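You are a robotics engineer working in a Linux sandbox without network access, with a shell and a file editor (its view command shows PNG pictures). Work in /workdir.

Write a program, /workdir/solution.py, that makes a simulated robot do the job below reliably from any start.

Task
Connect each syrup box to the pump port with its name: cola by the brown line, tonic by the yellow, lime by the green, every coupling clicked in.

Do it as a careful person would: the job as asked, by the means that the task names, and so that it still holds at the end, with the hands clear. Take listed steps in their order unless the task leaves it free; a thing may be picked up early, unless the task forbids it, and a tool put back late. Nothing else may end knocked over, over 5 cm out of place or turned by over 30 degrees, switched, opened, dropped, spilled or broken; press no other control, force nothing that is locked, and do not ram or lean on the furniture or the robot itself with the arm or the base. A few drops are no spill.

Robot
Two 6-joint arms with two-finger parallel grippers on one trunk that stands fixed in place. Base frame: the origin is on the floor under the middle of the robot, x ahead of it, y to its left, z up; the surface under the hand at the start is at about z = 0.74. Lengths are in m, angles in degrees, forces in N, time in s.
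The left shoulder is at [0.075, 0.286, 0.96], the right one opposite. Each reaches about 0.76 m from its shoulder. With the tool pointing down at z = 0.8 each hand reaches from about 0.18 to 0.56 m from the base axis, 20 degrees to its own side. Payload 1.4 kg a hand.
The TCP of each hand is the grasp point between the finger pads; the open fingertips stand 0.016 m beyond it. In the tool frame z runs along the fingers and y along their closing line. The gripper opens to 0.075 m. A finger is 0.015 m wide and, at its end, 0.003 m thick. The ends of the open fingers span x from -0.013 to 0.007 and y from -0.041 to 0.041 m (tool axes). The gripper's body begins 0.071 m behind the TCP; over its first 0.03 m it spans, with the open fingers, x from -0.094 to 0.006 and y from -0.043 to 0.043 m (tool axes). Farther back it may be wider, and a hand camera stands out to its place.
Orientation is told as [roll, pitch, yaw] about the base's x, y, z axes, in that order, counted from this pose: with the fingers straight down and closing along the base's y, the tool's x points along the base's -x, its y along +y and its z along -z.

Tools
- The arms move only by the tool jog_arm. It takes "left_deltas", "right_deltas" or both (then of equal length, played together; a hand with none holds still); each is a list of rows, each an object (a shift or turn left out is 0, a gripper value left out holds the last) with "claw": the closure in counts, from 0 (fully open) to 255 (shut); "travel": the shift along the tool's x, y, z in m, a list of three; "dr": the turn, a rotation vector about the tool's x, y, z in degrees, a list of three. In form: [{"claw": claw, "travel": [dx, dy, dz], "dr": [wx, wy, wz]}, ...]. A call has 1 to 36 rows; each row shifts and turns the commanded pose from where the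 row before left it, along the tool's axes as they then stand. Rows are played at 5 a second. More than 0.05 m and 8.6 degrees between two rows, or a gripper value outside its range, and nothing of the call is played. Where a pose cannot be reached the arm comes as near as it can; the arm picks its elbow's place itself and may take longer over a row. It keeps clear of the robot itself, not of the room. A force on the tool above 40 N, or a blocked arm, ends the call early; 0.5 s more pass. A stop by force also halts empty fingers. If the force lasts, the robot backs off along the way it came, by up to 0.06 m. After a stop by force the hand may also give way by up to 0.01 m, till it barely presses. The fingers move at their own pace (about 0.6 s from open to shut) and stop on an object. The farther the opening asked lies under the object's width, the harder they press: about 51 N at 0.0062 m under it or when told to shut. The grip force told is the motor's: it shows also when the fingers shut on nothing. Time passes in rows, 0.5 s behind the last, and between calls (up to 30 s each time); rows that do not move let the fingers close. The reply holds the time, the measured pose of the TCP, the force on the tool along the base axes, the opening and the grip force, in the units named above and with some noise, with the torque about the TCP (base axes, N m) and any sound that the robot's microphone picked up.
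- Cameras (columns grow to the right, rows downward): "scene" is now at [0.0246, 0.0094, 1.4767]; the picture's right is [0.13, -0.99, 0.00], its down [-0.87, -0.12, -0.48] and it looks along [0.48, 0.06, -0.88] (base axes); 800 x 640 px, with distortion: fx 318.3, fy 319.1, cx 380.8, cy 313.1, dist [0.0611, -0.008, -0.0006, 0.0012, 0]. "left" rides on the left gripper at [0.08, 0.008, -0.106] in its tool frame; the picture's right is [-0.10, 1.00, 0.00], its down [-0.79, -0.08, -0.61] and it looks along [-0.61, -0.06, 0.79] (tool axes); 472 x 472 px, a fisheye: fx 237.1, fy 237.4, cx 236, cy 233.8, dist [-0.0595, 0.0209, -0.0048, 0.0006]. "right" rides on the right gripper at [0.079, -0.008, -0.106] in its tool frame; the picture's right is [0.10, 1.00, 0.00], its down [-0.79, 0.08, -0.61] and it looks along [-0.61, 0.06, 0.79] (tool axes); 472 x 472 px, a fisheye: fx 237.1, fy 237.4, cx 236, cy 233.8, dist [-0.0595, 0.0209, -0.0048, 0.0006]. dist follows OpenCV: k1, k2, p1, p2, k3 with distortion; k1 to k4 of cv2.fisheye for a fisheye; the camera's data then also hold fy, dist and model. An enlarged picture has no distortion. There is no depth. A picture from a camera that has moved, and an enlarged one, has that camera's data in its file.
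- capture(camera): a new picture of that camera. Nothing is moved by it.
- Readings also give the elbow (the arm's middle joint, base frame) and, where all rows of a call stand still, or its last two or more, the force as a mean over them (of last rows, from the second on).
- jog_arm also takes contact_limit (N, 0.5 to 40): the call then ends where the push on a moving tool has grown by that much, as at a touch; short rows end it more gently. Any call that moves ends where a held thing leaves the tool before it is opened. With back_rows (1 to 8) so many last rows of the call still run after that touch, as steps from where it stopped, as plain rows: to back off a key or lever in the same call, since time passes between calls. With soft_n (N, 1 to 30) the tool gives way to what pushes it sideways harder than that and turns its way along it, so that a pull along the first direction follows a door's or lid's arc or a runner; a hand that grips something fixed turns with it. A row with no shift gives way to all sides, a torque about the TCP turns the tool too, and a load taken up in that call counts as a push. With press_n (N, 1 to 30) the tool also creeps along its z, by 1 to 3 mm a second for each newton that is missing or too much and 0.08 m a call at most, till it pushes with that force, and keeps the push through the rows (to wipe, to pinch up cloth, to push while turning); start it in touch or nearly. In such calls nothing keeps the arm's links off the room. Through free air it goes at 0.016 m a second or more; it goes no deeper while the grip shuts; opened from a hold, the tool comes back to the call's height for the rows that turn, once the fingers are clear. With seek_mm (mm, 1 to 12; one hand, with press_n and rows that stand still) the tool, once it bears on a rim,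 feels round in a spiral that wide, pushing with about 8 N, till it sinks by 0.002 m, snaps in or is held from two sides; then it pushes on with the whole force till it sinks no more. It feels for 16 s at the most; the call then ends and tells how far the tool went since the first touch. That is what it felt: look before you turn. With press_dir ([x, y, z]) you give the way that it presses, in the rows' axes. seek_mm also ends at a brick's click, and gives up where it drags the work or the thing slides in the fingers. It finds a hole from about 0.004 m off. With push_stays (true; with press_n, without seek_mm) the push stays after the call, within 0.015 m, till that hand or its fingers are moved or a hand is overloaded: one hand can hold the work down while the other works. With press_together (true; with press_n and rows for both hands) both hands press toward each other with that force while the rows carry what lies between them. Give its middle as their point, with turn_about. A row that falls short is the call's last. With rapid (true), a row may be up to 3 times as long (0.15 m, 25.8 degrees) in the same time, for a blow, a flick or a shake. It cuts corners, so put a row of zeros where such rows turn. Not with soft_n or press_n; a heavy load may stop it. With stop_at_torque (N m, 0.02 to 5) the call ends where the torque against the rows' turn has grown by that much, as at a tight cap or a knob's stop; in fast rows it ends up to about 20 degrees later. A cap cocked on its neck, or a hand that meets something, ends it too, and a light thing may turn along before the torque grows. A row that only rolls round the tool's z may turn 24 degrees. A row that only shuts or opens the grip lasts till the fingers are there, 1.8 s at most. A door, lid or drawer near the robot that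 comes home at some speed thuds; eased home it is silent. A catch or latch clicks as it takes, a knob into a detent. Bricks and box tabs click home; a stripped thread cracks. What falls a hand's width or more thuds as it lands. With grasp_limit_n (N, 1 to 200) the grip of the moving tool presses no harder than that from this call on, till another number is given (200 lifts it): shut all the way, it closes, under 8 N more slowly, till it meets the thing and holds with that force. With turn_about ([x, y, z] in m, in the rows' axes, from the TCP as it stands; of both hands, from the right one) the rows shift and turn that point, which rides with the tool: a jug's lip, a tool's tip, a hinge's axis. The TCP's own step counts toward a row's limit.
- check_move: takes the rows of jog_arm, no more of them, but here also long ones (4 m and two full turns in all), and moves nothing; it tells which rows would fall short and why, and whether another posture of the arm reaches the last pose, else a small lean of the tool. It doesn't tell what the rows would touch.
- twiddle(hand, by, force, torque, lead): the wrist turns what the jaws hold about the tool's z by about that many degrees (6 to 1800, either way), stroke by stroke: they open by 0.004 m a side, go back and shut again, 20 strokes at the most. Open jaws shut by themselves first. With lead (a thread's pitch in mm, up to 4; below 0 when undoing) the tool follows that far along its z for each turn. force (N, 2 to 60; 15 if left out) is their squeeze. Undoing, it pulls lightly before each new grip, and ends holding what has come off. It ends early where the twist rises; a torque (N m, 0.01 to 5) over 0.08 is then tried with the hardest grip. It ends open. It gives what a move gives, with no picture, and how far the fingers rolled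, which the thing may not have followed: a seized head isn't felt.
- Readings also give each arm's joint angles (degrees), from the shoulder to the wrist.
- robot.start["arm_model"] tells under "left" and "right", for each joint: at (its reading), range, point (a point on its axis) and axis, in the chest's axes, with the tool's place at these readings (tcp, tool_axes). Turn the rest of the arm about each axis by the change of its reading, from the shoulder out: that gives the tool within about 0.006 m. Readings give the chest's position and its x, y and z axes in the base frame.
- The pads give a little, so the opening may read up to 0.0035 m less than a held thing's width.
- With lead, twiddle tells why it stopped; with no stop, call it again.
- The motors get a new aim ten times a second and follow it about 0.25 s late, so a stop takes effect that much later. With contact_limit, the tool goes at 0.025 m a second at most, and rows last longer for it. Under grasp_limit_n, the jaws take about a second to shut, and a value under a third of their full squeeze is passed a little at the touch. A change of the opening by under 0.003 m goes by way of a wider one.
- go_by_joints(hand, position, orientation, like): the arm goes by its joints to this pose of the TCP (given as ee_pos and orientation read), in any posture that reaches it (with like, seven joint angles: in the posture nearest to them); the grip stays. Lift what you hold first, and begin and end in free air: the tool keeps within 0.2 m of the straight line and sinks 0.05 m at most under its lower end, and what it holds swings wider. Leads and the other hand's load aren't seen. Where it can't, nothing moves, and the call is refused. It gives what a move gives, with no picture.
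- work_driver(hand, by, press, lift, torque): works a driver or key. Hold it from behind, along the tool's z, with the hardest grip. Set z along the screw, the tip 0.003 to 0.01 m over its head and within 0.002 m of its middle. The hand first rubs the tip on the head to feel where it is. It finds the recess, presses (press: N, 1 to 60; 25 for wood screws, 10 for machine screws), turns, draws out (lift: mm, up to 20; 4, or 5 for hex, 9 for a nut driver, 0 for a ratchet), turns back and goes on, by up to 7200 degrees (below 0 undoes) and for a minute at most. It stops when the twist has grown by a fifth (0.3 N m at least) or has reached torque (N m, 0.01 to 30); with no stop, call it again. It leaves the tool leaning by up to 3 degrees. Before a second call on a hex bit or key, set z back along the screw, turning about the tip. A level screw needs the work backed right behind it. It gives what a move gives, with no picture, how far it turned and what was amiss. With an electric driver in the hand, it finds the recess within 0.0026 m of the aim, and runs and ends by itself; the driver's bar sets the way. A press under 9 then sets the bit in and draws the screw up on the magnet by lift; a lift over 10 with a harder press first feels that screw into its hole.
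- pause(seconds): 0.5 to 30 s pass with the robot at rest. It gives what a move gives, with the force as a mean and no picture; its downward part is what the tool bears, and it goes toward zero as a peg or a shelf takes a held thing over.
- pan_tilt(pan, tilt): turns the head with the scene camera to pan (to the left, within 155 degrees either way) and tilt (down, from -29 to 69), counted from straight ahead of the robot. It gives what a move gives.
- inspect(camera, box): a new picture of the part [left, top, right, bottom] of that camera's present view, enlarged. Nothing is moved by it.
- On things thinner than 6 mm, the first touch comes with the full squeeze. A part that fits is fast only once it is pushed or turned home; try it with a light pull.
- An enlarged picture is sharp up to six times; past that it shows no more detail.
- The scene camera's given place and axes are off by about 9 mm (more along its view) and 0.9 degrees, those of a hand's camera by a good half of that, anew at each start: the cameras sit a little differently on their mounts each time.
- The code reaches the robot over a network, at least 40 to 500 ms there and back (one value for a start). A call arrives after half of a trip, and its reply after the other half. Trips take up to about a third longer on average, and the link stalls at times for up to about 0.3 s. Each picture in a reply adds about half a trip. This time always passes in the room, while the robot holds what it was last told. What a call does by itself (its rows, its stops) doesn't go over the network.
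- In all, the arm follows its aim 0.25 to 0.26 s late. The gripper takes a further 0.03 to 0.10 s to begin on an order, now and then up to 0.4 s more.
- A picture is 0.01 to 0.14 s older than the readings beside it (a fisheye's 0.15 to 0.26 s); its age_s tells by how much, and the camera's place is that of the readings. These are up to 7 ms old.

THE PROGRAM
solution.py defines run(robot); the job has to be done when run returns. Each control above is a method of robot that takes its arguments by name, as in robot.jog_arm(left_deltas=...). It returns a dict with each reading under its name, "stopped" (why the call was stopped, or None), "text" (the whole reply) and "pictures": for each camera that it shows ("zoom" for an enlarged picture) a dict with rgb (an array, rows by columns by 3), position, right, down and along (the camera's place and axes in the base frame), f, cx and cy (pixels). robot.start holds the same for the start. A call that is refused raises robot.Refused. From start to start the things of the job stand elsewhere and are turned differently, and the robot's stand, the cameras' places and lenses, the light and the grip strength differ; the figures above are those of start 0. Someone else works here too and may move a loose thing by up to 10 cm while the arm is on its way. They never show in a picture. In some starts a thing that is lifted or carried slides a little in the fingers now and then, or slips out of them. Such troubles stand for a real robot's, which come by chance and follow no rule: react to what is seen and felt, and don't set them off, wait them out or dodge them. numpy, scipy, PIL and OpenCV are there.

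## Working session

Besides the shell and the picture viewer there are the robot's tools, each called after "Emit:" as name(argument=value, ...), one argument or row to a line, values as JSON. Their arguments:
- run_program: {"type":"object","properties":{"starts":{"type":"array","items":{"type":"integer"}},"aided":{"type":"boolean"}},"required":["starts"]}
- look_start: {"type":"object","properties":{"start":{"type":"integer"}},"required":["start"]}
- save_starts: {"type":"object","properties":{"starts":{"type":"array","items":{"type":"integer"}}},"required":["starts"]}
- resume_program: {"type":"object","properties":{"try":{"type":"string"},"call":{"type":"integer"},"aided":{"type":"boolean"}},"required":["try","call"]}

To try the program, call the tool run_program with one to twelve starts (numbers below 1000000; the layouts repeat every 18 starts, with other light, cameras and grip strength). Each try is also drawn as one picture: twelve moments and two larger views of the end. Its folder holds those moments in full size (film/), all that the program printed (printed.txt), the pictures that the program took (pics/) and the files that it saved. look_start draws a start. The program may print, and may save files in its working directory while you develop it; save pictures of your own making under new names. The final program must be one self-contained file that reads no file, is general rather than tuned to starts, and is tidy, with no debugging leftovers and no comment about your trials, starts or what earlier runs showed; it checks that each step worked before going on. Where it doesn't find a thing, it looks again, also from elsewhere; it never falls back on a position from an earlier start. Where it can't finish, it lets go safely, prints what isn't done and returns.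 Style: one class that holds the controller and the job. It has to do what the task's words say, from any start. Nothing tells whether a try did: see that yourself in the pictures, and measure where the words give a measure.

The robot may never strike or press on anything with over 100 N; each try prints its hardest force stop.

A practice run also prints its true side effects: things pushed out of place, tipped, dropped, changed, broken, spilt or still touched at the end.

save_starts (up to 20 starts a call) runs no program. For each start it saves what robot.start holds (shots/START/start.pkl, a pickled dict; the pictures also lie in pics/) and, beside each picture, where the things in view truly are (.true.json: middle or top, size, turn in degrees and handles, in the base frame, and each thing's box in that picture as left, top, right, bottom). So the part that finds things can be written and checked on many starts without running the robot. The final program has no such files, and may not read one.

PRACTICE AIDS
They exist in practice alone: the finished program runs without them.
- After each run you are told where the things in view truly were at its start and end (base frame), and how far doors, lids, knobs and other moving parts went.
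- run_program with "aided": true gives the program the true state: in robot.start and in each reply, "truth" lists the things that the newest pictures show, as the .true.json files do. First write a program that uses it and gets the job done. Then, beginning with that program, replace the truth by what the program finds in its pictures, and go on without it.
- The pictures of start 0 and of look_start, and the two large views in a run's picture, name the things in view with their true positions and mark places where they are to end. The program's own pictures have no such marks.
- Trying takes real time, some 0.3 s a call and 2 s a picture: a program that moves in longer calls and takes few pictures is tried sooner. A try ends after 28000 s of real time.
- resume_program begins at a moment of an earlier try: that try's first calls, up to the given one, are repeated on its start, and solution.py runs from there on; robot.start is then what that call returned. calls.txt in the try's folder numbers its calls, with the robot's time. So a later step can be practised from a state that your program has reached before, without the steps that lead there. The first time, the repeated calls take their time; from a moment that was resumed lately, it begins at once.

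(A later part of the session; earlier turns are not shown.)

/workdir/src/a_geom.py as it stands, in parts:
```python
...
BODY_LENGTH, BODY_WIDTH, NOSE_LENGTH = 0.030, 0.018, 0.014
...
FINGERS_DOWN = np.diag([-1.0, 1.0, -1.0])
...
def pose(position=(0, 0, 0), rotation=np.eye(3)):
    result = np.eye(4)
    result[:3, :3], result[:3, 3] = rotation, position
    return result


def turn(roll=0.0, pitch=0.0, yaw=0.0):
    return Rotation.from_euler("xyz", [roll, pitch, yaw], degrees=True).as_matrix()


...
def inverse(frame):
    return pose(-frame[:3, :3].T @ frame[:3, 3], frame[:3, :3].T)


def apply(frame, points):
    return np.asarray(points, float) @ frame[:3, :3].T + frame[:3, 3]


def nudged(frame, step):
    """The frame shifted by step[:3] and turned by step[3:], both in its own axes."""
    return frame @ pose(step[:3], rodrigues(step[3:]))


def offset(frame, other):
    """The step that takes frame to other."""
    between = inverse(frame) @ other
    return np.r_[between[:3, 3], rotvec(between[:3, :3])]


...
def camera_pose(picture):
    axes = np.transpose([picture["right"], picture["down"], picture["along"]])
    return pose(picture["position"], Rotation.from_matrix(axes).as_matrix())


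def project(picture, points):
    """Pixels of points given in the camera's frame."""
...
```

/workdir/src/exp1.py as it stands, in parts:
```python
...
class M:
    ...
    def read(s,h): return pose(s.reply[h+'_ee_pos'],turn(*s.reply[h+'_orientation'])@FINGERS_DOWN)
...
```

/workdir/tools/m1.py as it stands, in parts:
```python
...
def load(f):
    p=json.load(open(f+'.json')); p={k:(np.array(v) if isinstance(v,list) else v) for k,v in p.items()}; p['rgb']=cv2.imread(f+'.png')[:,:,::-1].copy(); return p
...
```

Emit:
run_program(
  starts=[0,13],
  aided=true,
)

```text
start 0: the program ran to its end; ended at 239 s after 142 calls; force stops 0; side effects: none; picture: runs/007_start0/film.png
truly, at the start (base frame, m): green line middle [0.434, -0.007, 0.744]; green coupling middle [0.421, 0.259, 0.749], turned 180.0 degrees; green coupling middle [0.446, -0.272, 0.749], turned 180.0 degrees; brown line middle [0.39, 0.006, 0.744]; brown coupling middle [0.381, 0.272, 0.749], turned 179.0 degrees; brown coupling middle [0.399, -0.26, 0.749], turned 179.0 degrees; yellow line middle [0.307, 0.01, 0.744]; yellow coupling middle [0.301, 0.276, 0.749], turned 178.0 degrees; yellow coupling middle [0.313, -0.256, 0.749], turned 179.0 degrees; syrup pump unit middle [0.556, -0.141, 0.794], turned -89.0 degrees; lime syrup box middle [0.571, 0.05, 0.786], turned -90.0 degrees; tonic syrup box middle [0.571, 0.155, 0.786], turned -90.0 degrees; teal takeaway box inner wall middle [0.405, 0.379, 0.741], turned to 0.0 degrees (shut 90.0, open 0.0); cola syrup box middle [0.571, 0.26, 0.786], turned -90.0 degrees; small purple bottle middle [0.35, -0.615, 0.802], turned 5.0 degrees; small green bottle middle [0.265, -0.615, 0.802], turned -14.0 degrees
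truly, at the end (base frame, m): green line middle [0.418, -0.004, 0.744]; green coupling middle [0.424, 0.261, 0.749], turned 173.0 degrees; green coupling middle [0.437, -0.268, 0.749], turned -173.0 degrees; brown line middle [0.35, 0.017, 0.744]; brown coupling middle [0.386, 0.277, 0.749], turned 166.0 degrees; brown coupling middle [0.389, -0.24, 0.749], turned -158.0 degrees; yellow line middle [0.294, 0.012, 0.744]; yellow coupling middle [0.305, 0.277, 0.749], turned 171.0 degrees; yellow coupling middle [0.314, -0.252, 0.749], turned -171.0 degrees; teal takeaway box left front ear middle [0.307, 0.423, 0.741], turned to 0.0 degrees (shut 90.0, open 0.0); teal takeaway box wall top middle [0.405, 0.401, 0.741], turned to 0.0 degrees (shut 90.0, open 0.0); teal takeaway box inner wall middle [0.405, 0.379, 0.741], turned to 0.0 degrees (shut 90.0, open 0.0); teal takeaway box front wall middle [0.405, 0.424, 0.741], turned to -0.0 degrees (shut 90.0, open 0.0); teal takeaway box left side middle [0.307, 0.528, 0.741], turned to 0.0 degrees (shut 90.0, open 0.0); teal takeaway box middle [0.405, 0.528, 0.741], turned 0.0 degrees; teal takeaway box right front ear middle [0.504, 0.423, 0.741], turned to 0.0 degrees (shut 90.0, open 0.0)
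truly, parts that move: teal takeaway box inner wall turns from 90 (shut) to 0 (open) degrees: 0 at the start, 0 to 0 on the way, 0 at the end; teal takeaway box left front ear turns from 90 (shut) to 0 (open) degrees: 0 at the start, 0 to 0 on the way, 0 at the end; teal takeaway box left side turns from 90 (shut) to 0 (open) degrees: 0 at the start, 0 to 0 on the way, 0 at the end; teal takeaway box front wall turns from 90 (shut) to 0 (open) degrees: -0 at the start, -0 to -0 on the way, -0 at the end; teal takeaway box wall top turns from 90 (shut) to 0 (open) degrees: 0 at the start, 0 to 0 on the way, 0 at the end; teal takeaway box left back ear turns from 90 (shut) to 0 (open) degrees: 0 at the start, 0 to 0 on the way, 0 at the end; teal takeaway box right front ear turns from 90 (shut) to 0 (open) degrees: 0 at the start, 0 to 0 on the way, 0 at the end
green coupling L [0.421, 0.259, 0.749] 180.0
green coupling R [0.446, -0.272, 0.749] 180.0
brown coupling L [0.381, 0.272, 0.749] 179.0
brown coupling R [0.399, -0.26, 0.749] 179.0
yellow coupling L [0.301, 0.276, 0.749] 178.0
yellow coupling R [0.313, -0.256, 0.749] 179.0
syrup pump unit [0.556, -0.141, 0.794] -89.0
lime syrup box [0.571, 0.05, 0.786] -90.0
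tonic syrup box [0.571, 0.155, 0.786] -90.0
cola syrup box [0.571, 0.26, 0.786] -90.0
green L
  at [-2.3  1.7 -7.7] [-0.5, 0.2, 0.6]
  grip 0.0164 51.4
  place [ 0.04 -0.12 -0.56  0.14 -0.06  0.13] [ 2.6 -2.6  3.4]
  place [ 0.08  0.31 -0.36  0.36  0.27 -0.09] [ 0.1  0.2 -0.9]
  place [-0.14 -0.04  0.19 -0.33 -0.09 -0.18] [ 0.7  0.7 -0.2]
green R
  at [-0.9 -0.8 -9.8] [0.0, 0.0, 1.0]
  grip 0.0 39.1
  place [-0.28 -0.16 -0.27  0.1  -0.02  0.03] [ 2.6 -0.8  2.2]
  place [ 0.01  0.1   0.16 -0.32  0.13 -0.18] [-0.  -0.5 -0.9]
  place [ 0.04  0.17 -0.33  0.25 -0.07 -0.03] [0.6 0.8 0.1]
brown L
  at [-1.1  0.8 -6.6] [0.5, 0.4, 1.0]
  grip 0.0162 50.7
  place [ 0.08 -0.07 -0.7   0.31  0.39  0.04] [4.1 0.1 3.2]
  place [-0.09 -0.14  0.12  0.09 -0.2   0.01] [-0.8  0.1  0.2]
  place [-0.13  0.23  0.13 -0.48 -0.2  -0.21] [ 0.4  0.4 -1.3]
brown R
   ! 121.8 ['right hand out of reach, approached as far as the arm can: row 12 (row 12: joint 6 at its end (1 is at the shoulder); short by 0.008 m and 3.0 degrees)']
  at [ -4.   -0.3 -81.7] [0.2, 0.2, 0.5]
  grip 0.0 39.3
  place [  0.41  10.41   2.72 -13.14   2.58   2.88] [ 11.8   5.5 -70.7]
  place [ 0.25  3.03 -3.03  0.56  1.46  1.23] [ 9.   4.7 -7.4]
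  place [ 0.03  0.13 -1.03  0.65 -0.01 -0.14] [3.1 2.5 3.1]
yellow L
  at [-0.7  0.4 -3.6] [0.3, 0.4, 0.2]
  grip 0.0163 51.5
  place [ 0.13 -0.05 -0.66  0.18  0.32  0.1 ] [ 3.8 -1.7  3.2]
  place [-0.07  0.24 -0.13  0.11 -0.01  0.16] [-0.   0.4 -1.1]
  place [-0.15 -0.09 -0.06  0.05 -0.26 -0.15] [0.6 0.2 0.8]
yellow R
  at [ -1.5   1.5 -78.2] [-0.4, -1.8, 1.5]
  grip 0.0 38.6
  place [  1.65   9.99   6.21 -17.34   3.24   3.7 ] [  3.7   5.  -67.1]
  place [ 0.64  4.69 -2.78 -1.32  0.99  0.87] [ 11.4   4.6 -13.8]
  place [-0.03  0.35 -1.66  1.34  0.18 -0.02] [5.6 0.6 3.3]

start 13: the program ran to its end; ended at 210 s after 142 calls; force stops 0; side effects: none; picture: runs/007_start13/film.png
truly, at the start (base frame, m): green line middle [0.478, 0.012, 0.744]; green coupling middle [0.488, 0.278, 0.749], turned 175.0 degrees; green coupling middle [0.469, -0.254, 0.749], turned 175.0 degrees; brown line middle [0.427, 0.014, 0.744]; brown coupling middle [0.432, 0.28, 0.749], turned 176.0 degrees; brown coupling middle [0.423, -0.252, 0.749], turned 176.0 degrees; yellow line middle [0.359, 0.005, 0.744]; yellow coupling middle [0.373, 0.27, 0.749], turned 174.0 degrees; yellow coupling middle [0.345, -0.261, 0.749], turned 174.0 degrees; syrup pump unit middle [0.6, -0.161, 0.794], turned -95.0 degrees; lime syrup box middle [0.621, 0.05, 0.786], turned -90.0 degrees; teal takeaway box left front ear middle [0.357, 0.423, 0.741], turned to 0.0 degrees (shut 90.0, open 0.0); tonic syrup box middle [0.621, 0.155, 0.786], turned -90.0 degrees; teal takeaway box inner wall middle [0.455, 0.379, 0.741], turned to 0.0 degrees (shut 90.0, open 0.0); teal takeaway box wall top middle [0.455, 0.401, 0.741], turned to 0.0 degrees (shut 90.0, open 0.0)
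truly, at the end (base frame, m): green line middle [0.474, 0.013, 0.744]; green coupling middle [0.494, 0.278, 0.749], turned 172.0 degrees; green coupling middle [0.446, -0.251, 0.749], turned 168.0 degrees; brown line middle [0.43, 0.014, 0.744]; brown coupling middle [0.437, 0.28, 0.749], turned 172.0 degrees; brown coupling middle [0.426, -0.252, 0.749], turned 169.0 degrees; yellow line middle [0.322, -0.003, 0.744]; yellow coupling middle [0.369, 0.248, 0.749], turned 157.0 degrees; yellow coupling middle [0.355, -0.263, 0.749], turned -171.0 degrees; teal takeaway box left front ear middle [0.357, 0.423, 0.741], turned to 0.0 degrees (shut 90.0, open 0.0); teal takeaway box left side middle [0.357, 0.528, 0.741], turned to 0.0 degrees (shut 90.0, open 0.0); teal takeaway box wall top middle [0.455, 0.401, 0.741], turned to 0.0 degrees (shut 90.0, open 0.0); teal takeaway box inner wall middle [0.455, 0.379, 0.741], turned to 0.0 degrees (shut 90.0, open 0.0); teal takeaway box front wall middle [0.455, 0.424, 0.741], turned to -0.0 degrees (shut 90.0, open 0.0); teal takeaway box middle [0.455, 0.528, 0.741], turned 0.0 degrees; small green bottle middle [0.315, -0.615, 0.802], turned -14.0 degrees
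truly, parts that move: teal takeaway box left front ear turns from 90 (shut) to 0 (open) degrees: 0 at the start, 0 to 0 on the way, 0 at the end; teal takeaway box inner wall turns from 90 (shut) to 0 (open) degrees: 0 at the start, 0 to 0 on the way, 0 at the end; teal takeaway box wall top turns from 90 (shut) to 0 (open) degrees: 0 at the start, 0 to 0 on the way, 0 at the end; teal takeaway box left side turns from 90 (shut) to 0 (open) degrees: 0 at the start, 0 to 0 on the way, 0 at the end; teal takeaway box left back ear turns from 90 (shut) to 0 (open) degrees: 0 at the start, 0 to 0 on the way, 0 at the end; teal takeaway box front wall turns from 90 (shut) to 0 (open) degrees: -0 at the start, -0 to -0 on the way, -0 at the end; teal takeaway box right front ear turns from 90 (shut) to 0 (open) degrees: 0 at the start, 0 to 0 on the way, 0 at the end
green coupling L [0.488, 0.278, 0.749] 175.0
green coupling R [0.469, -0.254, 0.749] 175.0
brown coupling L [0.432, 0.28, 0.749] 176.0
brown coupling R [0.423, -0.252, 0.749] 176.0
yellow coupling L [0.373, 0.27, 0.749] 174.0
yellow coupling R [0.345, -0.261, 0.749] 174.0
syrup pump unit [0.6, -0.161, 0.794] -95.0
lime syrup box [0.621, 0.05, 0.786] -90.0
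tonic syrup box [0.621, 0.155, 0.786] -90.0
green L
  at [ -4.1   0.9 -10.8] [0.4, 0.0, 1.4]
  grip 0.0 39.7
  place [-0.05  0.54 -1.1   0.41 -0.06  0.27] [ 3.2 -2.   0.6]
  place [ 0.16 -0.08  0.43 -0.47  0.39  0.1 ] [-0.5  0.  -0.7]
  place [ 0.   -0.2   0.1  -0.13 -0.39 -0.5 ] [-0.1 -0.9  1.2]
green R
  at [ -4.2  -1.1 -10.2] [-0.2, 0.6, -0.2]
  grip 0.0 40.2
  place [-0.08 -0.04 -0.66  0.19  0.13 -0.1 ] [3.9 0.5 3.2]
  place [ 0.02  0.17  0.14 -0.21 -0.03  0.22] [-0.6  0.2 -1.6]
  place [ 0.05 -0.15 -0.21  0.11  0.19 -0.1 ] [1.4 0.3 2. ]
brown L
  at [-0.9  0.9 -7.8] [-0.2, 0.8, 0.9]
  grip 0.0 40.0
  place [-0.37  0.18 -0.99  0.38 -0.3  -0.26] [5.  1.6 2.9]
  place [ 0.25 -0.02  0.15 -0.01  0.21  0.22] [-1.  -1.3 -0.5]
  place [-0.01 -0.03  0.25 -0.32  0.05  0.07] [-0.3  0.2 -0.5]
brown R
  at [ -1.3  -1.6 -14.1] [-1.4, 1.2, 5.8]
  grip 0.0 40.0
  place [-0.13  0.07 -0.69  0.14  0.04 -0.17] [3.6 0.8 2.7]
  place [-0.04  0.37 -0.64  0.43 -0.13 -0.16] [ 1.   0.6 -0.3]
  place [-0.01 -0.48  1.07 -0.71  0.37  0.21] [-1.6 -2.2 -0.4]
yellow L
  at [-2.1  0.7 -5.9] [-0.6, 0.5, 1.0]
  grip 0.0164 51.6
  place [-0.01 -0.17 -0.67  0.42  0.02  0.09] [ 3.2 -1.1  4. ]
  place [-0.11  0.11  0.16 -0.42  0.15 -0.21] [ 0.8  1.3 -0.9]
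  place [-0.06  0.08 -0.33  0.36 -0.33  0.05] [ 0.4 -0.7  0.5]
yellow R
  at [-3.4 -2.4 -4.5] [-0.1, 0.7, 0.5]
  grip 0.0162 52.1
  place [-0.37 -0.15 -0.38 -0.34 -0.12 -0.18] [ 4.8 -1.4  3.2]
  place [-0.03 -0.13 -0.16  0.18 -0.04 -0.13] [ 0.8 -0.   1.4]
  place [ 0.11  0.08 -0.36  0.69 -0.05 -0.02] [-0.6  0.8  0.2]
```

```bash
cd /workdir; cat > tools/recm.py <<'E'
import sys,pickle,cv2,numpy as np
# recm.py out cols size rec:idx,idx...
out,cols,H=sys.argv[1],int(sys.argv[2]),int(sys.argv[3]); ims=[]
for a in sys.argv[4:]:
    f,ix=a.split(':'); rec=pickle.load(open(f'runs/{f}/rec.pkl','rb'))
    for i in eval('['+ix+']'):
        r=rec[i]; im=r['pic']['rgb'][:,:,::-1].copy(); im=cv2.resize(im,(H*im.shape[1]//im.shape[0],H),interpolation=cv2.INTER_AREA)
        cv2.putText(im,f"{i} {r['tag']} {r.get('hand','')}",(3,14),0,.5,(255,0,255),1); ims.append(im)
W=max(i.shape[1] for i in ims)
ims=[np.pad(i,((0,0),(0,W-i.shape[1]),(0,0))) for i in ims]
while len(ims)%cols: ims.append(ims[0]*0)
cv2.imwrite(out,np.vstack([np.hstack(ims[r:r+cols]) for r in range(0,len(ims),cols)]))
E
python3 tools/recm.py v/a.png 5 350 007_start0:1,2,3,4,5,7,16,18,19,21 007_start13:37,39,40,42,35
```

```text
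(no output)
```

View /workdir/v/a.png

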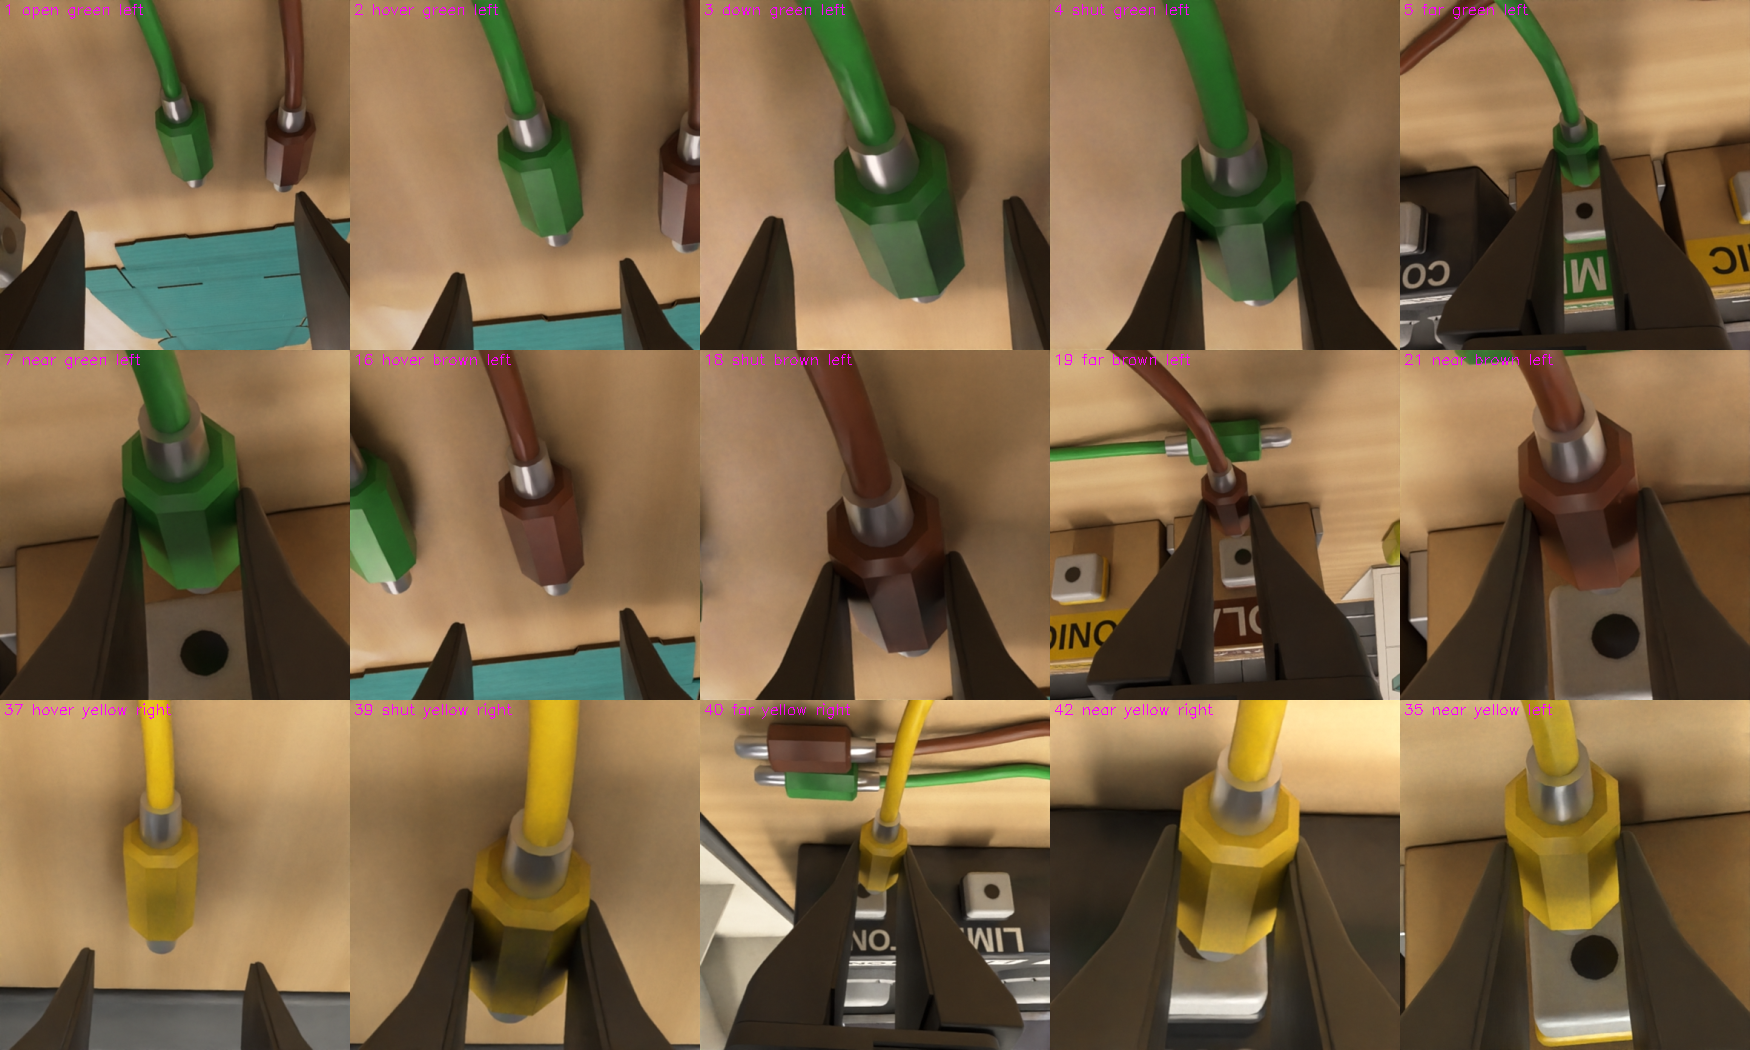

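```bash
cd /workdir; cat > tools/col.py <<'E'
import pickle,json,cv2,numpy as np
np.set_printoptions(precision=2,suppress=True,linewidth=200)
def uv(rgb):
    l=np.log(rgb.astype(np.float32)+6); return np.stack([l[...,0]-l[...,1],l[...,1]-l[...,2]],-1)
for i in range(18):
    s=pickle.load(open(f'shots/{i}/start.pkl','rb')); line=f'{i:2d}'
    for c in ('scene','right'):
        rgb=s['pictures'][c]['rgb']; F=uv(rgb); W=[];out={}
        for t in json.load(open(f'shots/{i}/pics/000_{c}.true.json'))['things']:
            if 'coupling' not in t['name'] or 'box' not in t: continue
            x0,y0,x1,y1=t['box']; f=F[y0:y1+1,x0:x1+1].reshape(-1,2); p=rgb[y0:y1+1,x0:x1+1].reshape(-1,3)
            if len(f)<30: continue
            col=t['name'][0]; sc={'g':-f[:,0],'b':f[:,0],'y':f[:,1]}[col]; k=sc>np.percentile(sc,80)
            out[col]=np.median(f[k],0)
            if col=='y': W.append(rgb[max(y0-12,0):y1+12,max(x0-12,0):x1+12].reshape(-1,3))
        w=np.median(np.vstack(W),0) if W else np.ones(3)
        line+=f' | {w.astype(int)} {uv(w)} '+' '.join(f'{k}{out[k]}' for k in sorted(out))
    print(line.replace('  ',' '))
rec=pickle.load(open('runs/007_start0/rec.pkl','rb'));rec2=pickle.load(open('runs/007_start13/rec.pkl','rb'))
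rows=[]
for rs in ([rec[i] for i in (4,7,16,18,21)],[rec2[i] for i in (16,39,42,35,2)]):
    F=[uv(cv2.GaussianBlur(r['pic']['rgb'],(0,0),1.2)) for r in rs]
    rows.append(np.hstack([cv2.applyColorMap(np.clip((f[...,0]+.5)/1.5*255,0,255).astype(np.uint8),cv2.COLORMAP_TURBO) for f in F]))
    rows.append(np.hstack([cv2.applyColorMap(np.clip((f[...,1])/2*255,0,255).astype(np.uint8),cv2.COLORMAP_TURBO) for f in F]))
cv2.imwrite('v/a.png',cv2.resize(np.vstack(rows),None,fx=.5,fy=.5,interpolation=cv2.INTER_AREA))
E
python3 tools/col.py
```

```text
 0 | [230 183 128] [0.22 0.34] b[0.48 0.43] g[-0.43 0.69] y[0.29 1.08] | [236 217 167] [0.08 0.25] b[0.38 0.32] g[-0.55 0.6 ] y[0.13 0.92]
 1 | [207 176 134] [0.16 0.26] b[0.41 0.31] g[-0.55 0.61] y[0.21 1.05] | [206 184 144] [0.11 0.24] b[0.35 0.26] g[-0.52 0.58] y[0.19 1.12]
 2 | [222 188 138] [0.16 0.3 ] b[0.39 0.29] g[-0.45 0.57] y[0.21 0.96] | [218 204 161] [0.06 0.23] b[0.36 0.3 ] g[-0.53 0.52] y[0.1 0.83]
 3 | [255 247 191] [0.03 0.25] b[0.4 0.31] g[-0.31 0.41] y[0.1 0.95] | [251 239 200] [0.05 0.17] b[0.36 0.32] g[-0.47 0.51] y[0.12 0.78]
 4 | [212 168 115] [0.23 0.36] b[0.54 0.51] g[-0.3  0.54] y[0.29 1.23] | [248 219 161] [0.12 0.3 ] b[0.47 0.39] g[-0.41 0.63] y[0.21 1.03]
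 5 | [188 155 112] [0.19 0.31] b[0.47 0.41] g[-0.54 0.69] y[0.22 1.12] | [221 190 140] [0.15 0.29] b[0.41 0.35] g[-0.49 0.6 ] y[0.19 0.98]
 6 | [240 200 143] [0.18 0.32] b[0.5 0.41] g[-0.41 0.64] y[0.25 1.07] | [255 254 204] [0.  0.21] b[0.42 0.39] g[-0.35 0.55] y[0.09 0.75]
 7 | [224 179 129] [0.22 0.32] b[0.49 0.4 ] g[-0.47 0.66] y[0.26 1.15] | [239 204 152] [0.15 0.28] b[0.47 0.37] g[-0.47 0.59] y[0.19 0.97]
 8 | [218 196 144] [0.1 0.3] b[0.46 0.41] g[-0.02 0.17] y[0.17 1.12] | [255 243 195] [0.05 0.21] b[0.52 0.44] g[-0.36 0.6 ] y[0.16 0.8 ]
 9 | [213 180 128] [0.16 0.33] b[0.45 0.41] g[-0.5  0.63] y[0.22 1.06] | [218 199 156] [0.09 0.24] b[0.39 0.32] g[-0.58 0.63] y[0.13 0.88]
10 | [239 214 161] [0.11 0.28] b[0.43 0.39] g[-0.54 0.64] y[0.15 1.12] | [252 241 185] [0.04 0.26] b[0.4 0.37] g[-0.34 0.51] y[0.14 0.85]
11 | [229 205 156] [0.11 0.26] b[0.44 0.34] g[-0.56 0.66] y[0.17 1.09] | [255 245 203] [0.04 0.18] b[0.43 0.36] g[-0.49 0.66] y[0.17 0.76]
12 | [218 189 137] [0.14 0.31] b[0.48 0.41] g[-0.54 0.68] y[0.21 1.21] | [255 251 192] [0.02 0.26] b[0.49 0.39] g[-0.4  0.62] y[0.08 0.85]
13 | [208 174 124] [0.17 0.33] b[0.45 0.36] g[-0.6  0.73] y[0.21 1.08] | [235 214 164] [0.09 0.26] b[0.43 0.37] g[-0.1  0.45] y[0.16 0.93]
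14 | [255 246 184] [0.04 0.28] b[0.44 0.4 ] g[-0.49 0.68] y[0.08 0.98] | [230 222 189] [0.03 0.16] b[0.38 0.36] g[-0.42 0.57] y[0.09 0.64]
15 | [224 191 135] [0.15 0.33] b[0.47 0.39] g[-0.47 0.72] y[0.22 1.1 ] | [255 237 179] [0.07 0.27] b[0.44 0.39] g[-0.49 0.68] y[0.11 0.9 ]
16 | [255 240 195] [0.06 0.2 ] b[0.47 0.34] g[-0.42 0.54] y[0.18 0.77] | [255 255 216] [0.  0.16] b[0.46 0.35] g[-0.43 0.67] y[0.15 0.65]
17 | [231 191 135] [0.18 0.33] b[0.47 0.37] g[-0.4  0.67] y[0.25 0.91] | [255 217 152] [0.16 0.34] b[0.57 0.48] g[-0.32 0.68] y[0.26 1. ]
```

View /workdir/v/a.png

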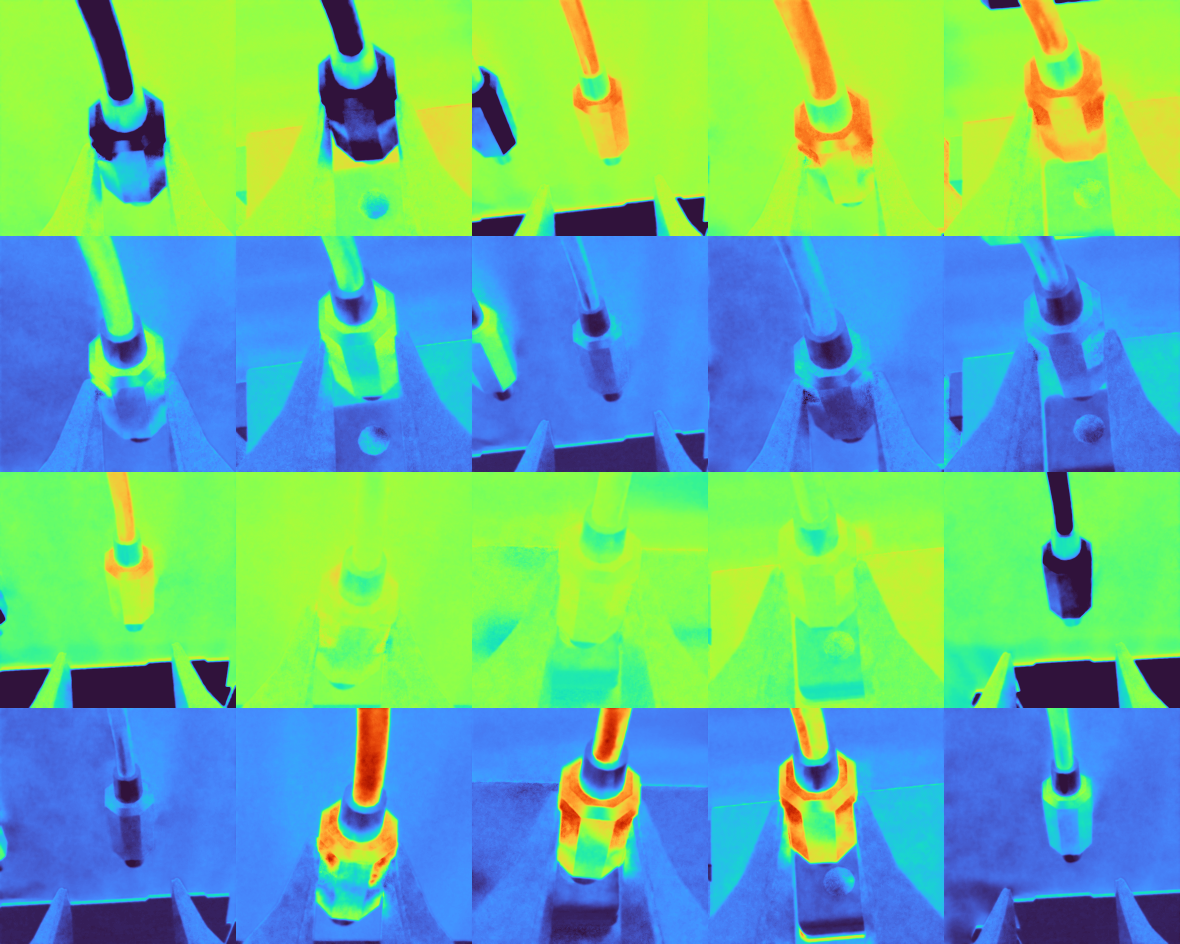

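```bash
cd /workdir; cat > src/b_vis.py <<'E'
# ---------------------------------------------------------------- picture processing

def log_image(rgb, blur=1.0):
    return np.log(cv2.GaussianBlur(rgb.astype(np.float32), (0, 0), blur) + 10)


def sample(image, pixels):
    """Bilinear values at an array of pixels of shape (rows, columns, 2)."""
    return cv2.remap(image, np.float32(pixels), None, cv2.INTER_LINEAR, borderMode=cv2.BORDER_REPLICATE)


def tints(rgb, blur=1.0):
    """For each line colour, how strongly each pixel has it, from 0 (like the table) to 1."""
    logs = log_image(rgb, blur)
    red, yellow = logs[..., 0] - logs[..., 1], logs[..., 1] - logs[..., 2]
    wood = (logs[..., 0] > np.percentile(logs[..., 0], 50)) & (yellow > 0.1) & (yellow < 0.65) & (red > -0.05)
    wood_red, wood_yellow = (np.median(red[wood]), np.median(yellow[wood])) if wood.any() else (0.15, 0.3)
    red, yellow = red - wood_red, yellow - wood_yellow
    return {"green": np.clip(np.minimum((-red - 0.1) / 0.35, (yellow + 0.2) / 0.2), 0, 1),
            "brown": np.clip((red - 0.5 * np.maximum(yellow, 0) - 0.02) / 0.2, 0, 1),
            "yellow": np.clip(np.minimum((yellow - np.abs(red) - 0.15) / 0.35, (red + 0.25) / 0.1), 0, 1)}


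def edge_maps(rgb, blur, bins=8):
    """The strength, from 0 to 1, of edges across each of several directions."""
    logs = log_image(rgb, blur)
    down, right = np.gradient(logs, axis=(0, 1))
    maps = []
    for angle in np.arange(bins) * np.pi / bins:
        across = np.linalg.norm(right * np.cos(angle) + down * np.sin(angle), axis=2)
        along = np.linalg.norm(down * np.cos(angle) - right * np.sin(angle), axis=2)
        strength = np.maximum(across - along, 0).astype(np.float32) * blur
        maps.append(strength / (strength + 0.06))
    return maps


def pixel_normals(picture, frame, points, tangents):
    """Pixels of a model's edge points, and the directions across the edges there."""
    pixels = project(picture, apply(frame, points))
    along = project(picture, apply(frame, points + 1e-4 * tangents)) - pixels
    along /= np.maximum(np.linalg.norm(along, axis=1, keepdims=True), 1e-12)
    return pixels, np.c_[along[:, 1], -along[:, 0]]


def shifted_views(image, pixels, reach, stride):
    """For each pixel, the image's values over a square grid of shifts."""
    shifts = np.arange(-reach, reach + 1, stride)
    columns = np.clip(np.rint(pixels[:, :1]).astype(int) + shifts, 0, image.shape[1] - 1)
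    rows = np.clip(np.rint(pixels[:, 1:]).astype(int) + shifts, 0, image.shape[0] - 1)
    return image[rows[:, :, None], columns[:, None, :]], shifts


def slid(picture, frame, shift):
    """The frame moved at its depth so that its picture shifts by so many pixels."""
    return pose(np.r_[np.asarray(shift) * frame[2, 3] / picture["f"], 0]) @ frame


def nearest_edges(image, pixels, normals, reach):
    """How far along each normal the best edge lies, and its strength."""
    steps = np.arange(-reach - 1, reach + 1.1, 0.5)
    lines = pixels[:, None] + steps[:, None] * normals[:, None]
    along = normals[:, None, ::-1] * [1, -1]
    profiles = np.mean([sample(image, lines + side * along) for side in (-1.5, 0, 1.5)], axis=0)
    strength = np.linalg.norm(profiles[:, 2:] - profiles[:, :-2], axis=2)
    peaks = (strength[:, 1:-1] >= strength[:, :-2]) & (strength[:, 1:-1] >= strength[:, 2:])
    merit = peaks * np.sqrt(strength[:, 1:-1]) * np.exp(-0.5 * (steps[2:-2] / reach) ** 2)
    best, index = merit.argmax(axis=1), np.arange(len(pixels))
    before, peak, after = (strength[index, best + k] for k in range(3))
    fine = 0.25 * (before - after) / np.minimum(before - 2 * peak + after, -1e-9)
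    height, width = image.shape[:2]
    inside = ((pixels > 3) & (pixels < [width - 4, height - 4])).all(axis=1) & peaks.any(axis=1)
    return steps[best + 2] + np.clip(fine, -0.5, 0.5), np.where(inside, peak, 0)


def fit_edges(picture, model, frame, expected, spread, reaches):
    """Fits a model's edges to a picture. Gives its pose in the camera's frame and the share of edges found.

    model(eye) lists the edge points and tangents that show from eye; spread tells how far each of the six
    coordinates may stray from the expected pose.
    """
    image = np.sqrt(cv2.GaussianBlur(picture["rgb"].astype(np.float32), (0, 0), 0.8))
    for reach in reaches:
        points, tangents = model(inverse(frame)[:3, 3])
        pixels, normals = pixel_normals(picture, frame, points, tangents)
        distance, strength = nearest_edges(image, pixels, normals, reach)
        targets, trust = pixels + distance[:, None] * normals, np.clip((strength - 0.05) / 0.25, 0, 1)

        def misses(step):
            return np.sum((project(picture, apply(nudged(frame, step), points)) - targets) * normals, axis=1)

        slopes = np.transpose([(misses(1e-6 * unit) + distance) / 1e-6 for unit in np.eye(6)])
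        step, drift = np.zeros(6), offset(expected, frame)
        for _ in range(6):
            weights = 0.3 * trust / (1 + ((slopes @ step - distance) / (0.3 * reach)) ** 2)
            step = np.linalg.solve(slopes.T @ (slopes * weights[:, None]) + np.diag(spread ** -2.0),
                                   slopes.T @ (weights * distance) - drift / spread ** 2)
        found = np.mean(trust * (np.abs(misses(step)) < 1.2))
        frame = nudged(frame, step)
    return frame, found


def spread(millimetres, degrees):
    return np.r_[np.ones(3) * millimetres / 1000, np.radians(np.ones(3) * degrees)]


def along_segment(start, end, count):
    fractions = (np.arange(count)[:, None] + 0.75) / (count + 0.5)
    span = np.subtract(end, start)
    return start + fractions * span, np.tile(span / np.linalg.norm(span), (count, 1))


def joined(edges):
    points, tangents = zip(*edges)
    return np.vstack(points), np.vstack(tangents)


# ---------------------------------------------------------------- the coupling, seen from a hand

def coupling_edges(eye):
    """The edges of the bevelled eight-sided body that show from eye."""
    half, radius = BODY_LENGTH / 2, BODY_WIDTH / 2
    profile = np.array([(-half, 0), (-half, radius - BEVEL), (BEVEL - half, radius),
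                        (half - BEVEL, radius), (half, radius - BEVEL), (half, 0)])

    def vertex(ring, side):
        angle, reach = (side - 0.5) * np.pi / 4, profile[ring, 1] / np.cos(np.pi / 8)
        return np.array([profile[ring, 0], reach * np.sin(angle), reach * np.cos(angle)])

    def shows(band, side):
        (run, rise), angle = profile[band + 1] - profile[band], side * np.pi / 4
        return (eye - vertex(band, side)) @ [-rise, run * np.sin(angle), run * np.cos(angle)] > 0

    edges = []
    for side in range(8):
        if shows(2, side) or shows(2, side - 1):
            edges.append(along_segment(vertex(2, side), vertex(3, side), 8))
        for ring in range(1, 5):
            if side != 4 and (shows(ring - 1, side) or shows(ring, side)):
                edges.append(along_segment(vertex(ring, side), vertex(ring, side + 1), 5))
    return joined(edges)


def match_coupling(picture, colour, guesses, window):
    """Of the guessed poses, each slid about by up to window, the one that fits best, and how well."""
    scale = picture["f"] / guesses[0][2, 3]
    stride = max(1, int(round(0.0004 * scale)))
    maps, tint = edge_maps(picture["rgb"], max(1.2, 0.0004 * scale)), tints(picture["rgb"], 1.5)[colour]
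    angles = np.radians([-90, -60, -30, 0, 30, 60, 90])
    rim = 0.0072 * np.c_[np.zeros(7), np.sin(angles), np.cos(angles)] - [BODY_LENGTH / 2, 0, 0]
    best = (-1.0, guesses[0])
    for guess in guesses:
        pixels, normals = pixel_normals(picture, guess, *coupling_edges(inverse(guess)[:3, 3]))
        bins = np.rint(np.arctan2(normals[:, 1], normals[:, 0]) * len(maps) / np.pi).astype(int) % len(maps)
        score = sum(shifted_views(maps[k], pixels[bins == k], int(window * scale), stride)[0].sum(axis=0)
                    for k in set(bins)) / len(bins)
        coloured, shifts = shifted_views(tint, project(picture, apply(guess, rim)), int(window * scale), stride)
        score = score * (0.4 + 0.6 * coloured.mean(axis=0))
        row, column = np.unravel_index(score.argmax(), score.shape)
        if score[row, column] > best[0]:
            best = (score[row, column], slid(picture, guess, (shifts[column], shifts[row])))
    return best[1], best[0]


def deeper(frame, distance):
    """The frame moved away from the camera along its line of sight."""
    return pose(distance * frame[:3, 3] / np.linalg.norm(frame[:3, 3])) @ frame


def find_lying_coupling(picture, colour, expected, window):
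    """The pose, in the camera's frame, of a coupling on the table near the expected one, or None."""
    wide = window > 0.008
    guesses = [deeper(expected @ pose(rotation=turn(yaw=yaw)), depth)
               for yaw in ((0, -7, 7, -14, 14) if wide else (0, -5, 5))
               for depth in ((0, -0.008, 0.008, -0.016, 0.016) if wide else (0, -0.005, 0.005))]
    frame, score = match_coupling(picture, colour, guesses, window)
    frame, found = fit_edges(picture, coupling_edges, frame, frame, spread(10, [3, 3, 6]), (5, 4, 3, 2, 2))
    return frame, score, found


def find_held_coupling(picture, colour, expected, window):
    """The pose, in the camera's frame, of a coupling between the fingers, or None."""
    guesses = [deeper(expected @ pose(rotation=turn(pitch=pitch)), depth)
               for pitch in (0, -3, 3, -6, 6, -9, 9) for depth in (0, -0.004, 0.004)]
    frame, score = match_coupling(picture, colour, guesses, window)
    frame, found = fit_edges(picture, coupling_edges, frame, frame, spread(5, [2, 4, 2]), (5, 4, 3, 2, 2))
    return frame, score, found


E
sed -i 's/^BODY_LENGTH, BODY_WIDTH, NOSE_LENGTH = .*/BODY_LENGTH, BODY_WIDTH, BEVEL, NOSE_LENGTH = 0.030, 0.018, 0.001, 0.014/' src/a_geom.py
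cat > tools/lib.py <<'E'
import pickle,glob,sys,time
def load_src(ns):
    for f in sorted(glob.glob('/workdir/src/[a-d]_*.py')): exec(compile(open(f).read(),f,'exec'),ns)
load_src(globals())
np.set_printoptions(precision=4,suppress=True,linewidth=200)
def draw(pic,frame,pts,im=None,col=(255,0,255),S=1):
    if im is None: im=cv2.resize(pic['rgb'][:,:,::-1],None,fx=S,fy=S,interpolation=cv2.INTER_CUBIC)
    for p in project(pic,apply(frame,pts)): cv2.circle(im,tuple(int(v) for v in np.rint(((p+.5)*S-.5)*16)),12,col,-1,cv2.LINE_AA,4)
    return im
def grid(ims,cols,out='/workdir/v/a.png',H=None):
    if H: ims=[cv2.resize(i,(i.shape[1]*H//i.shape[0],H),interpolation=cv2.INTER_AREA) for i in ims]
    h=max(i.shape[0] for i in ims);w=max(i.shape[1] for i in ims)
    ims=[np.pad(i,((0,h-i.shape[0]),(0,w-i.shape[1]),(0,0))) for i in ims]
    while len(ims)%cols: ims.append(ims[0]*0)
    cv2.imwrite(out,np.vstack([np.hstack(ims[r:r+cols]) for r in range(0,len(ims),cols)]))
def label(im,t): cv2.putText(im,t,(3,16),0,.55,(255,255,0),1,cv2.LINE_AA); return im
def ang(f): return Rotation.from_matrix(f[:3,:3]).as_euler('xyz',degrees=True).round(1)
def rec(r): return pickle.load(open(glob.glob(f'/workdir/runs/{r}/rec.pkl')[0],'rb'))
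E
cat > tools/t1.py <<'E'
exec(open('tools/lib.py').read())
ims=[];fits=[]
for run in ('007_start0','007_start13'):
    R=rec(run)
    for i,r in enumerate(R):
        if 'hand' not in r: continue
        kind,col=r['tag'].split(); pic=r['pic']; cam=camera_pose(pic); t0=time.time()
        if kind in('open','hover','down'):
            t=r['truth'][f"{col} coupling {r['hand'][0].upper()}"]
            exp=inverse(cam)@pose(t['centre'],turn(yaw=t['yaw']+(-90 if r['hand']=='left' else 90)))
            f,s,fd=find_lying_coupling(pic,col,exp,.02); last=f
            w=cam@f; info=f"{((w[:3,3]-t['centre'])*1e3).round(1)} {ang(inverse(cam@exp)@w)}"
        elif r['width']>.01:
            if kind=='shut':
                L=inverse(r['tool'])@cam@last; a=ang(pose(rotation=FINGERS_DOWN)@L)
                held=inverse(cam)@r['tool']@pose([L[0,3],0,L[2,3]],FINGERS_DOWN@turn(pitch=a[1]))
            f,s,fd=find_held_coupling(pic,col,held,.008 if kind=='shut' else .003); held=f
            L=inverse(r['tool'])@cam@f; info=f"{(L[:3,3]*1e3).round(1)} {ang(pose(rotation=FINGERS_DOWN)@L)} tip {(apply(L,[.029,0,0])*1e3).round(1)}"
        else: continue
        print(run[-2:],i,r['tag'],r['hand'][0],'%.2f %.2f'%(s,fd),info,'%.1fs'%(time.time()-t0)) if kind not in('open',) else 0
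        if fd>.35: fits.append((pic,f))
        if (run,i) in [('007_start0',k) for k in (2,7,16,18,21)]+[('007_start13',k) for k in (37,42,35)]: ims.append(label(draw(pic,f,coupling_edges(inverse(f)[:3,3])[0],S=1.5)[60:620,130:600].copy(),r['tag']))
grid(ims,4); pickle.dump(fits,open('v/fits.pkl','wb'))
E
python3 tools/t1.py | sed 's/  */ /g'
```

```text
t0 2 hover green l 0.55 0.67 [ 2.7 2. -1. ] [-1.3 -1.6 5. ] 0.7s
t0 3 down green l 0.57 0.66 [ 2.3 3.7 -1.1] [-1.5 -1.5 5.2] 0.8s
t0 4 shut green l 0.54 0.50 [-3.3 -1. 21.9] [ 1. 31.2 1.3] tip [-28.1 -0.4 36.9] 0.4s
t0 5 far green l 0.55 0.65 [-5. 1.3 25.6] [ 1.2 23. 1.1] tip [-31.7 1.8 36.9] 0.4s
t0 6 far45 green l 0.55 0.50 [-3.8 1.5 23.9] [ 2.2 24.2 1.8] tip [-30.2 2.3 35.8] 0.3s
t0 7 near green l 0.52 0.64 [-3.3 1.7 22.4] [ 1.7 27.3 1.6] tip [-29. 2.4 35.7] 0.3s
t0 9 hover green r 0.25 0.04 [ 4.2 11.3 8.4] [ 0.1 0.1 -13.6] 0.6s
t0 10 down green r 0.08 0.00 [ 6.4 13.6 5.4] [ -0. 0. -14.] 0.5s
t0 16 hover brown l 0.53 0.63 [ 2.9 1.7 -0.5] [-1. -1.6 9.2] 0.5s
t0 17 down brown l 0.49 0.44 [1.7 0. 0.7] [-0.9 0.8 6.9] 0.6s
t0 18 shut brown l 0.49 0.47 [ 1.8 -0.7 14.9] [ 0.1 33.5 1.5] tip [-22.4 -0. 30.9] 0.4s
t0 19 far brown l 0.52 0.54 [-0.1 0.8 22.1] [-1.5 40.4 0.6] tip [-22.2 1. 40.9] 0.3s
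t0 20 far45 brown l 0.51 0.37 [ 0.5 0.8 21.8] [-2.7 43.6 -0.4] tip [-20.5 0.6 41.8] 0.4s
t0 21 near brown l 0.49 0.45 [-0.1 0.7 22. ] [-3.3 42.3 -0.9] tip [-21.6 0.3 41.5] 0.3s
t0 23 hover brown r 0.48 0.54 [-3.5 9.7 -2.1] [ 1.5 -1.7 -0.4] 0.7s
t0 24 down brown r 0.45 0.60 [ -3.4 0.5 -10. ] [ 1.6 -1.3 3.3] 0.5s
t0 30 hover yellow l 0.54 0.74 [ 2.4 2.7 -0.7] [-1.6 -1.7 6.2] 0.5s
t0 31 down yellow l 0.55 0.64 [ 1.2 2.9 -0.4] [-1.3 -1.3 6.5] 0.6s
t0 32 shut yellow l 0.58 0.46 [-1.4 -1. 14.8] [-0.7 31.5 1. ] tip [-26.1 -0.6 30. ] 0.4s
t0 33 far yellow l 0.57 0.60 [-0.9 1.6 13. ] [-0.8 32.1 0.3] tip [-25.5 1.7 28.5] 0.3s
t0 34 far45 yellow l 0.58 0.44 [-2.8 1. 19.9] [-1.2 40.3 -0.5] tip [-24.9 0.8 38.6] 0.3s
t0 35 near yellow l 0.56 0.44 [-2.1 0.8 18.2] [-3.5 40.3 -2. ] tip [-24.1 0. 36.9] 0.3s
t0 37 hover yellow r 0.08 0.01 [-6.5 -3. 5.2] [-0. 0. -0.] 0.5s
t0 38 down yellow r 0.07 0.05 [-15.7 -11.4 18.2] [-0.4 0. -6.2] 0.5s
13 2 hover green l 0.50 0.54 [-2.1 0.6 -2.2] [2.2 0.7 1.8] 0.5s
13 3 down green l 0.49 0.41 [-1.3 -0. -2.1] [ 2.4 -0.8 1.8] 0.6s
13 9 hover green r 0.52 0.43 [-2.9 1.3 4.6] [-1.4 -0.6 5.6] 0.6s
13 10 down green r 0.58 0.58 [-1.4 -5.1 0.3] [-2.4 -2.2 5.9] 0.6s
13 16 hover brown l 0.49 0.54 [-2. 0.5 -2.3] [2. 0.6 1.8] 0.5s
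13 17 down brown l 0.48 0.41 [-0.8 0.9 -2.8] [ 2.1 -0.9 2.2] 0.5s
13 23 hover brown r 0.47 0.54 [-1.8 -4.5 2.1] [-1.6 -2. 7.4] 0.6s
13 24 down brown r 0.50 0.57 [-0.6 -5.3 1.8] [-1.7 -2.1 7.2] 0.6s
13 30 hover yellow l 0.45 0.66 [-1.4 2.5 -2.9] [ 1.7 -1.8 3.9] 0.5s
13 31 down yellow l 0.44 0.45 [-1.1 2.4 -2.2] [ 1.5 -1. 2. ] 0.5s
13 32 shut yellow l 0.52 0.43 [-2. -0.4 23.8] [-0.6 25.9 -0.5] tip [-28. -0.6 36.5] 0.3s
13 33 far yellow l 0.56 0.71 [-3.7 -1.4 24.8] [-0.1 24.4 -2.1] tip [-30.1 -2.4 36.8] 0.3s
13 34 far45 yellow l 0.58 0.50 [-3.6 -1.3 24.9] [ 0.3 23.8 -2.2] tip [-30.1 -2.3 36.6] 0.3s
13 35 near yellow l 0.55 0.52 [-3.2 -1.5 22.9] [ 0.1 30.8 -2.4] tip [-28.1 -2.5 37.8] 0.3s
13 37 hover yellow r 0.47 0.45 [-2.1 -3.5 3.6] [-3. -0.9 4.4] 0.6s
13 38 down yellow r 0.48 0.39 [-0.4 -0.1 3.5] [-1.5 0. 5.2] 0.6s
13 39 shut yellow r 0.58 0.44 [ 0.7 -0.9 11.5] [ 0.1 27.6 -0.6] tip [-25. -1.2 24.9] 0.3s
13 40 far yellow r 0.58 0.57 [ 0. 0.1 16.9] [ 1.3 36.7 0.1] tip [-23.2 0.2 34.3] 0.3s
13 41 far45 yellow r 0.57 0.45 [-0.8 0.3 17.9] [ 2. 36.7 0.3] tip [-24. 0.4 35.2] 0.3s
13 42 near yellow r 0.54 0.46 [-0.7 0.2 17.4] [ 1.7 36. 0.5] tip [-24.1 0.4 34.4] 0.3s
```

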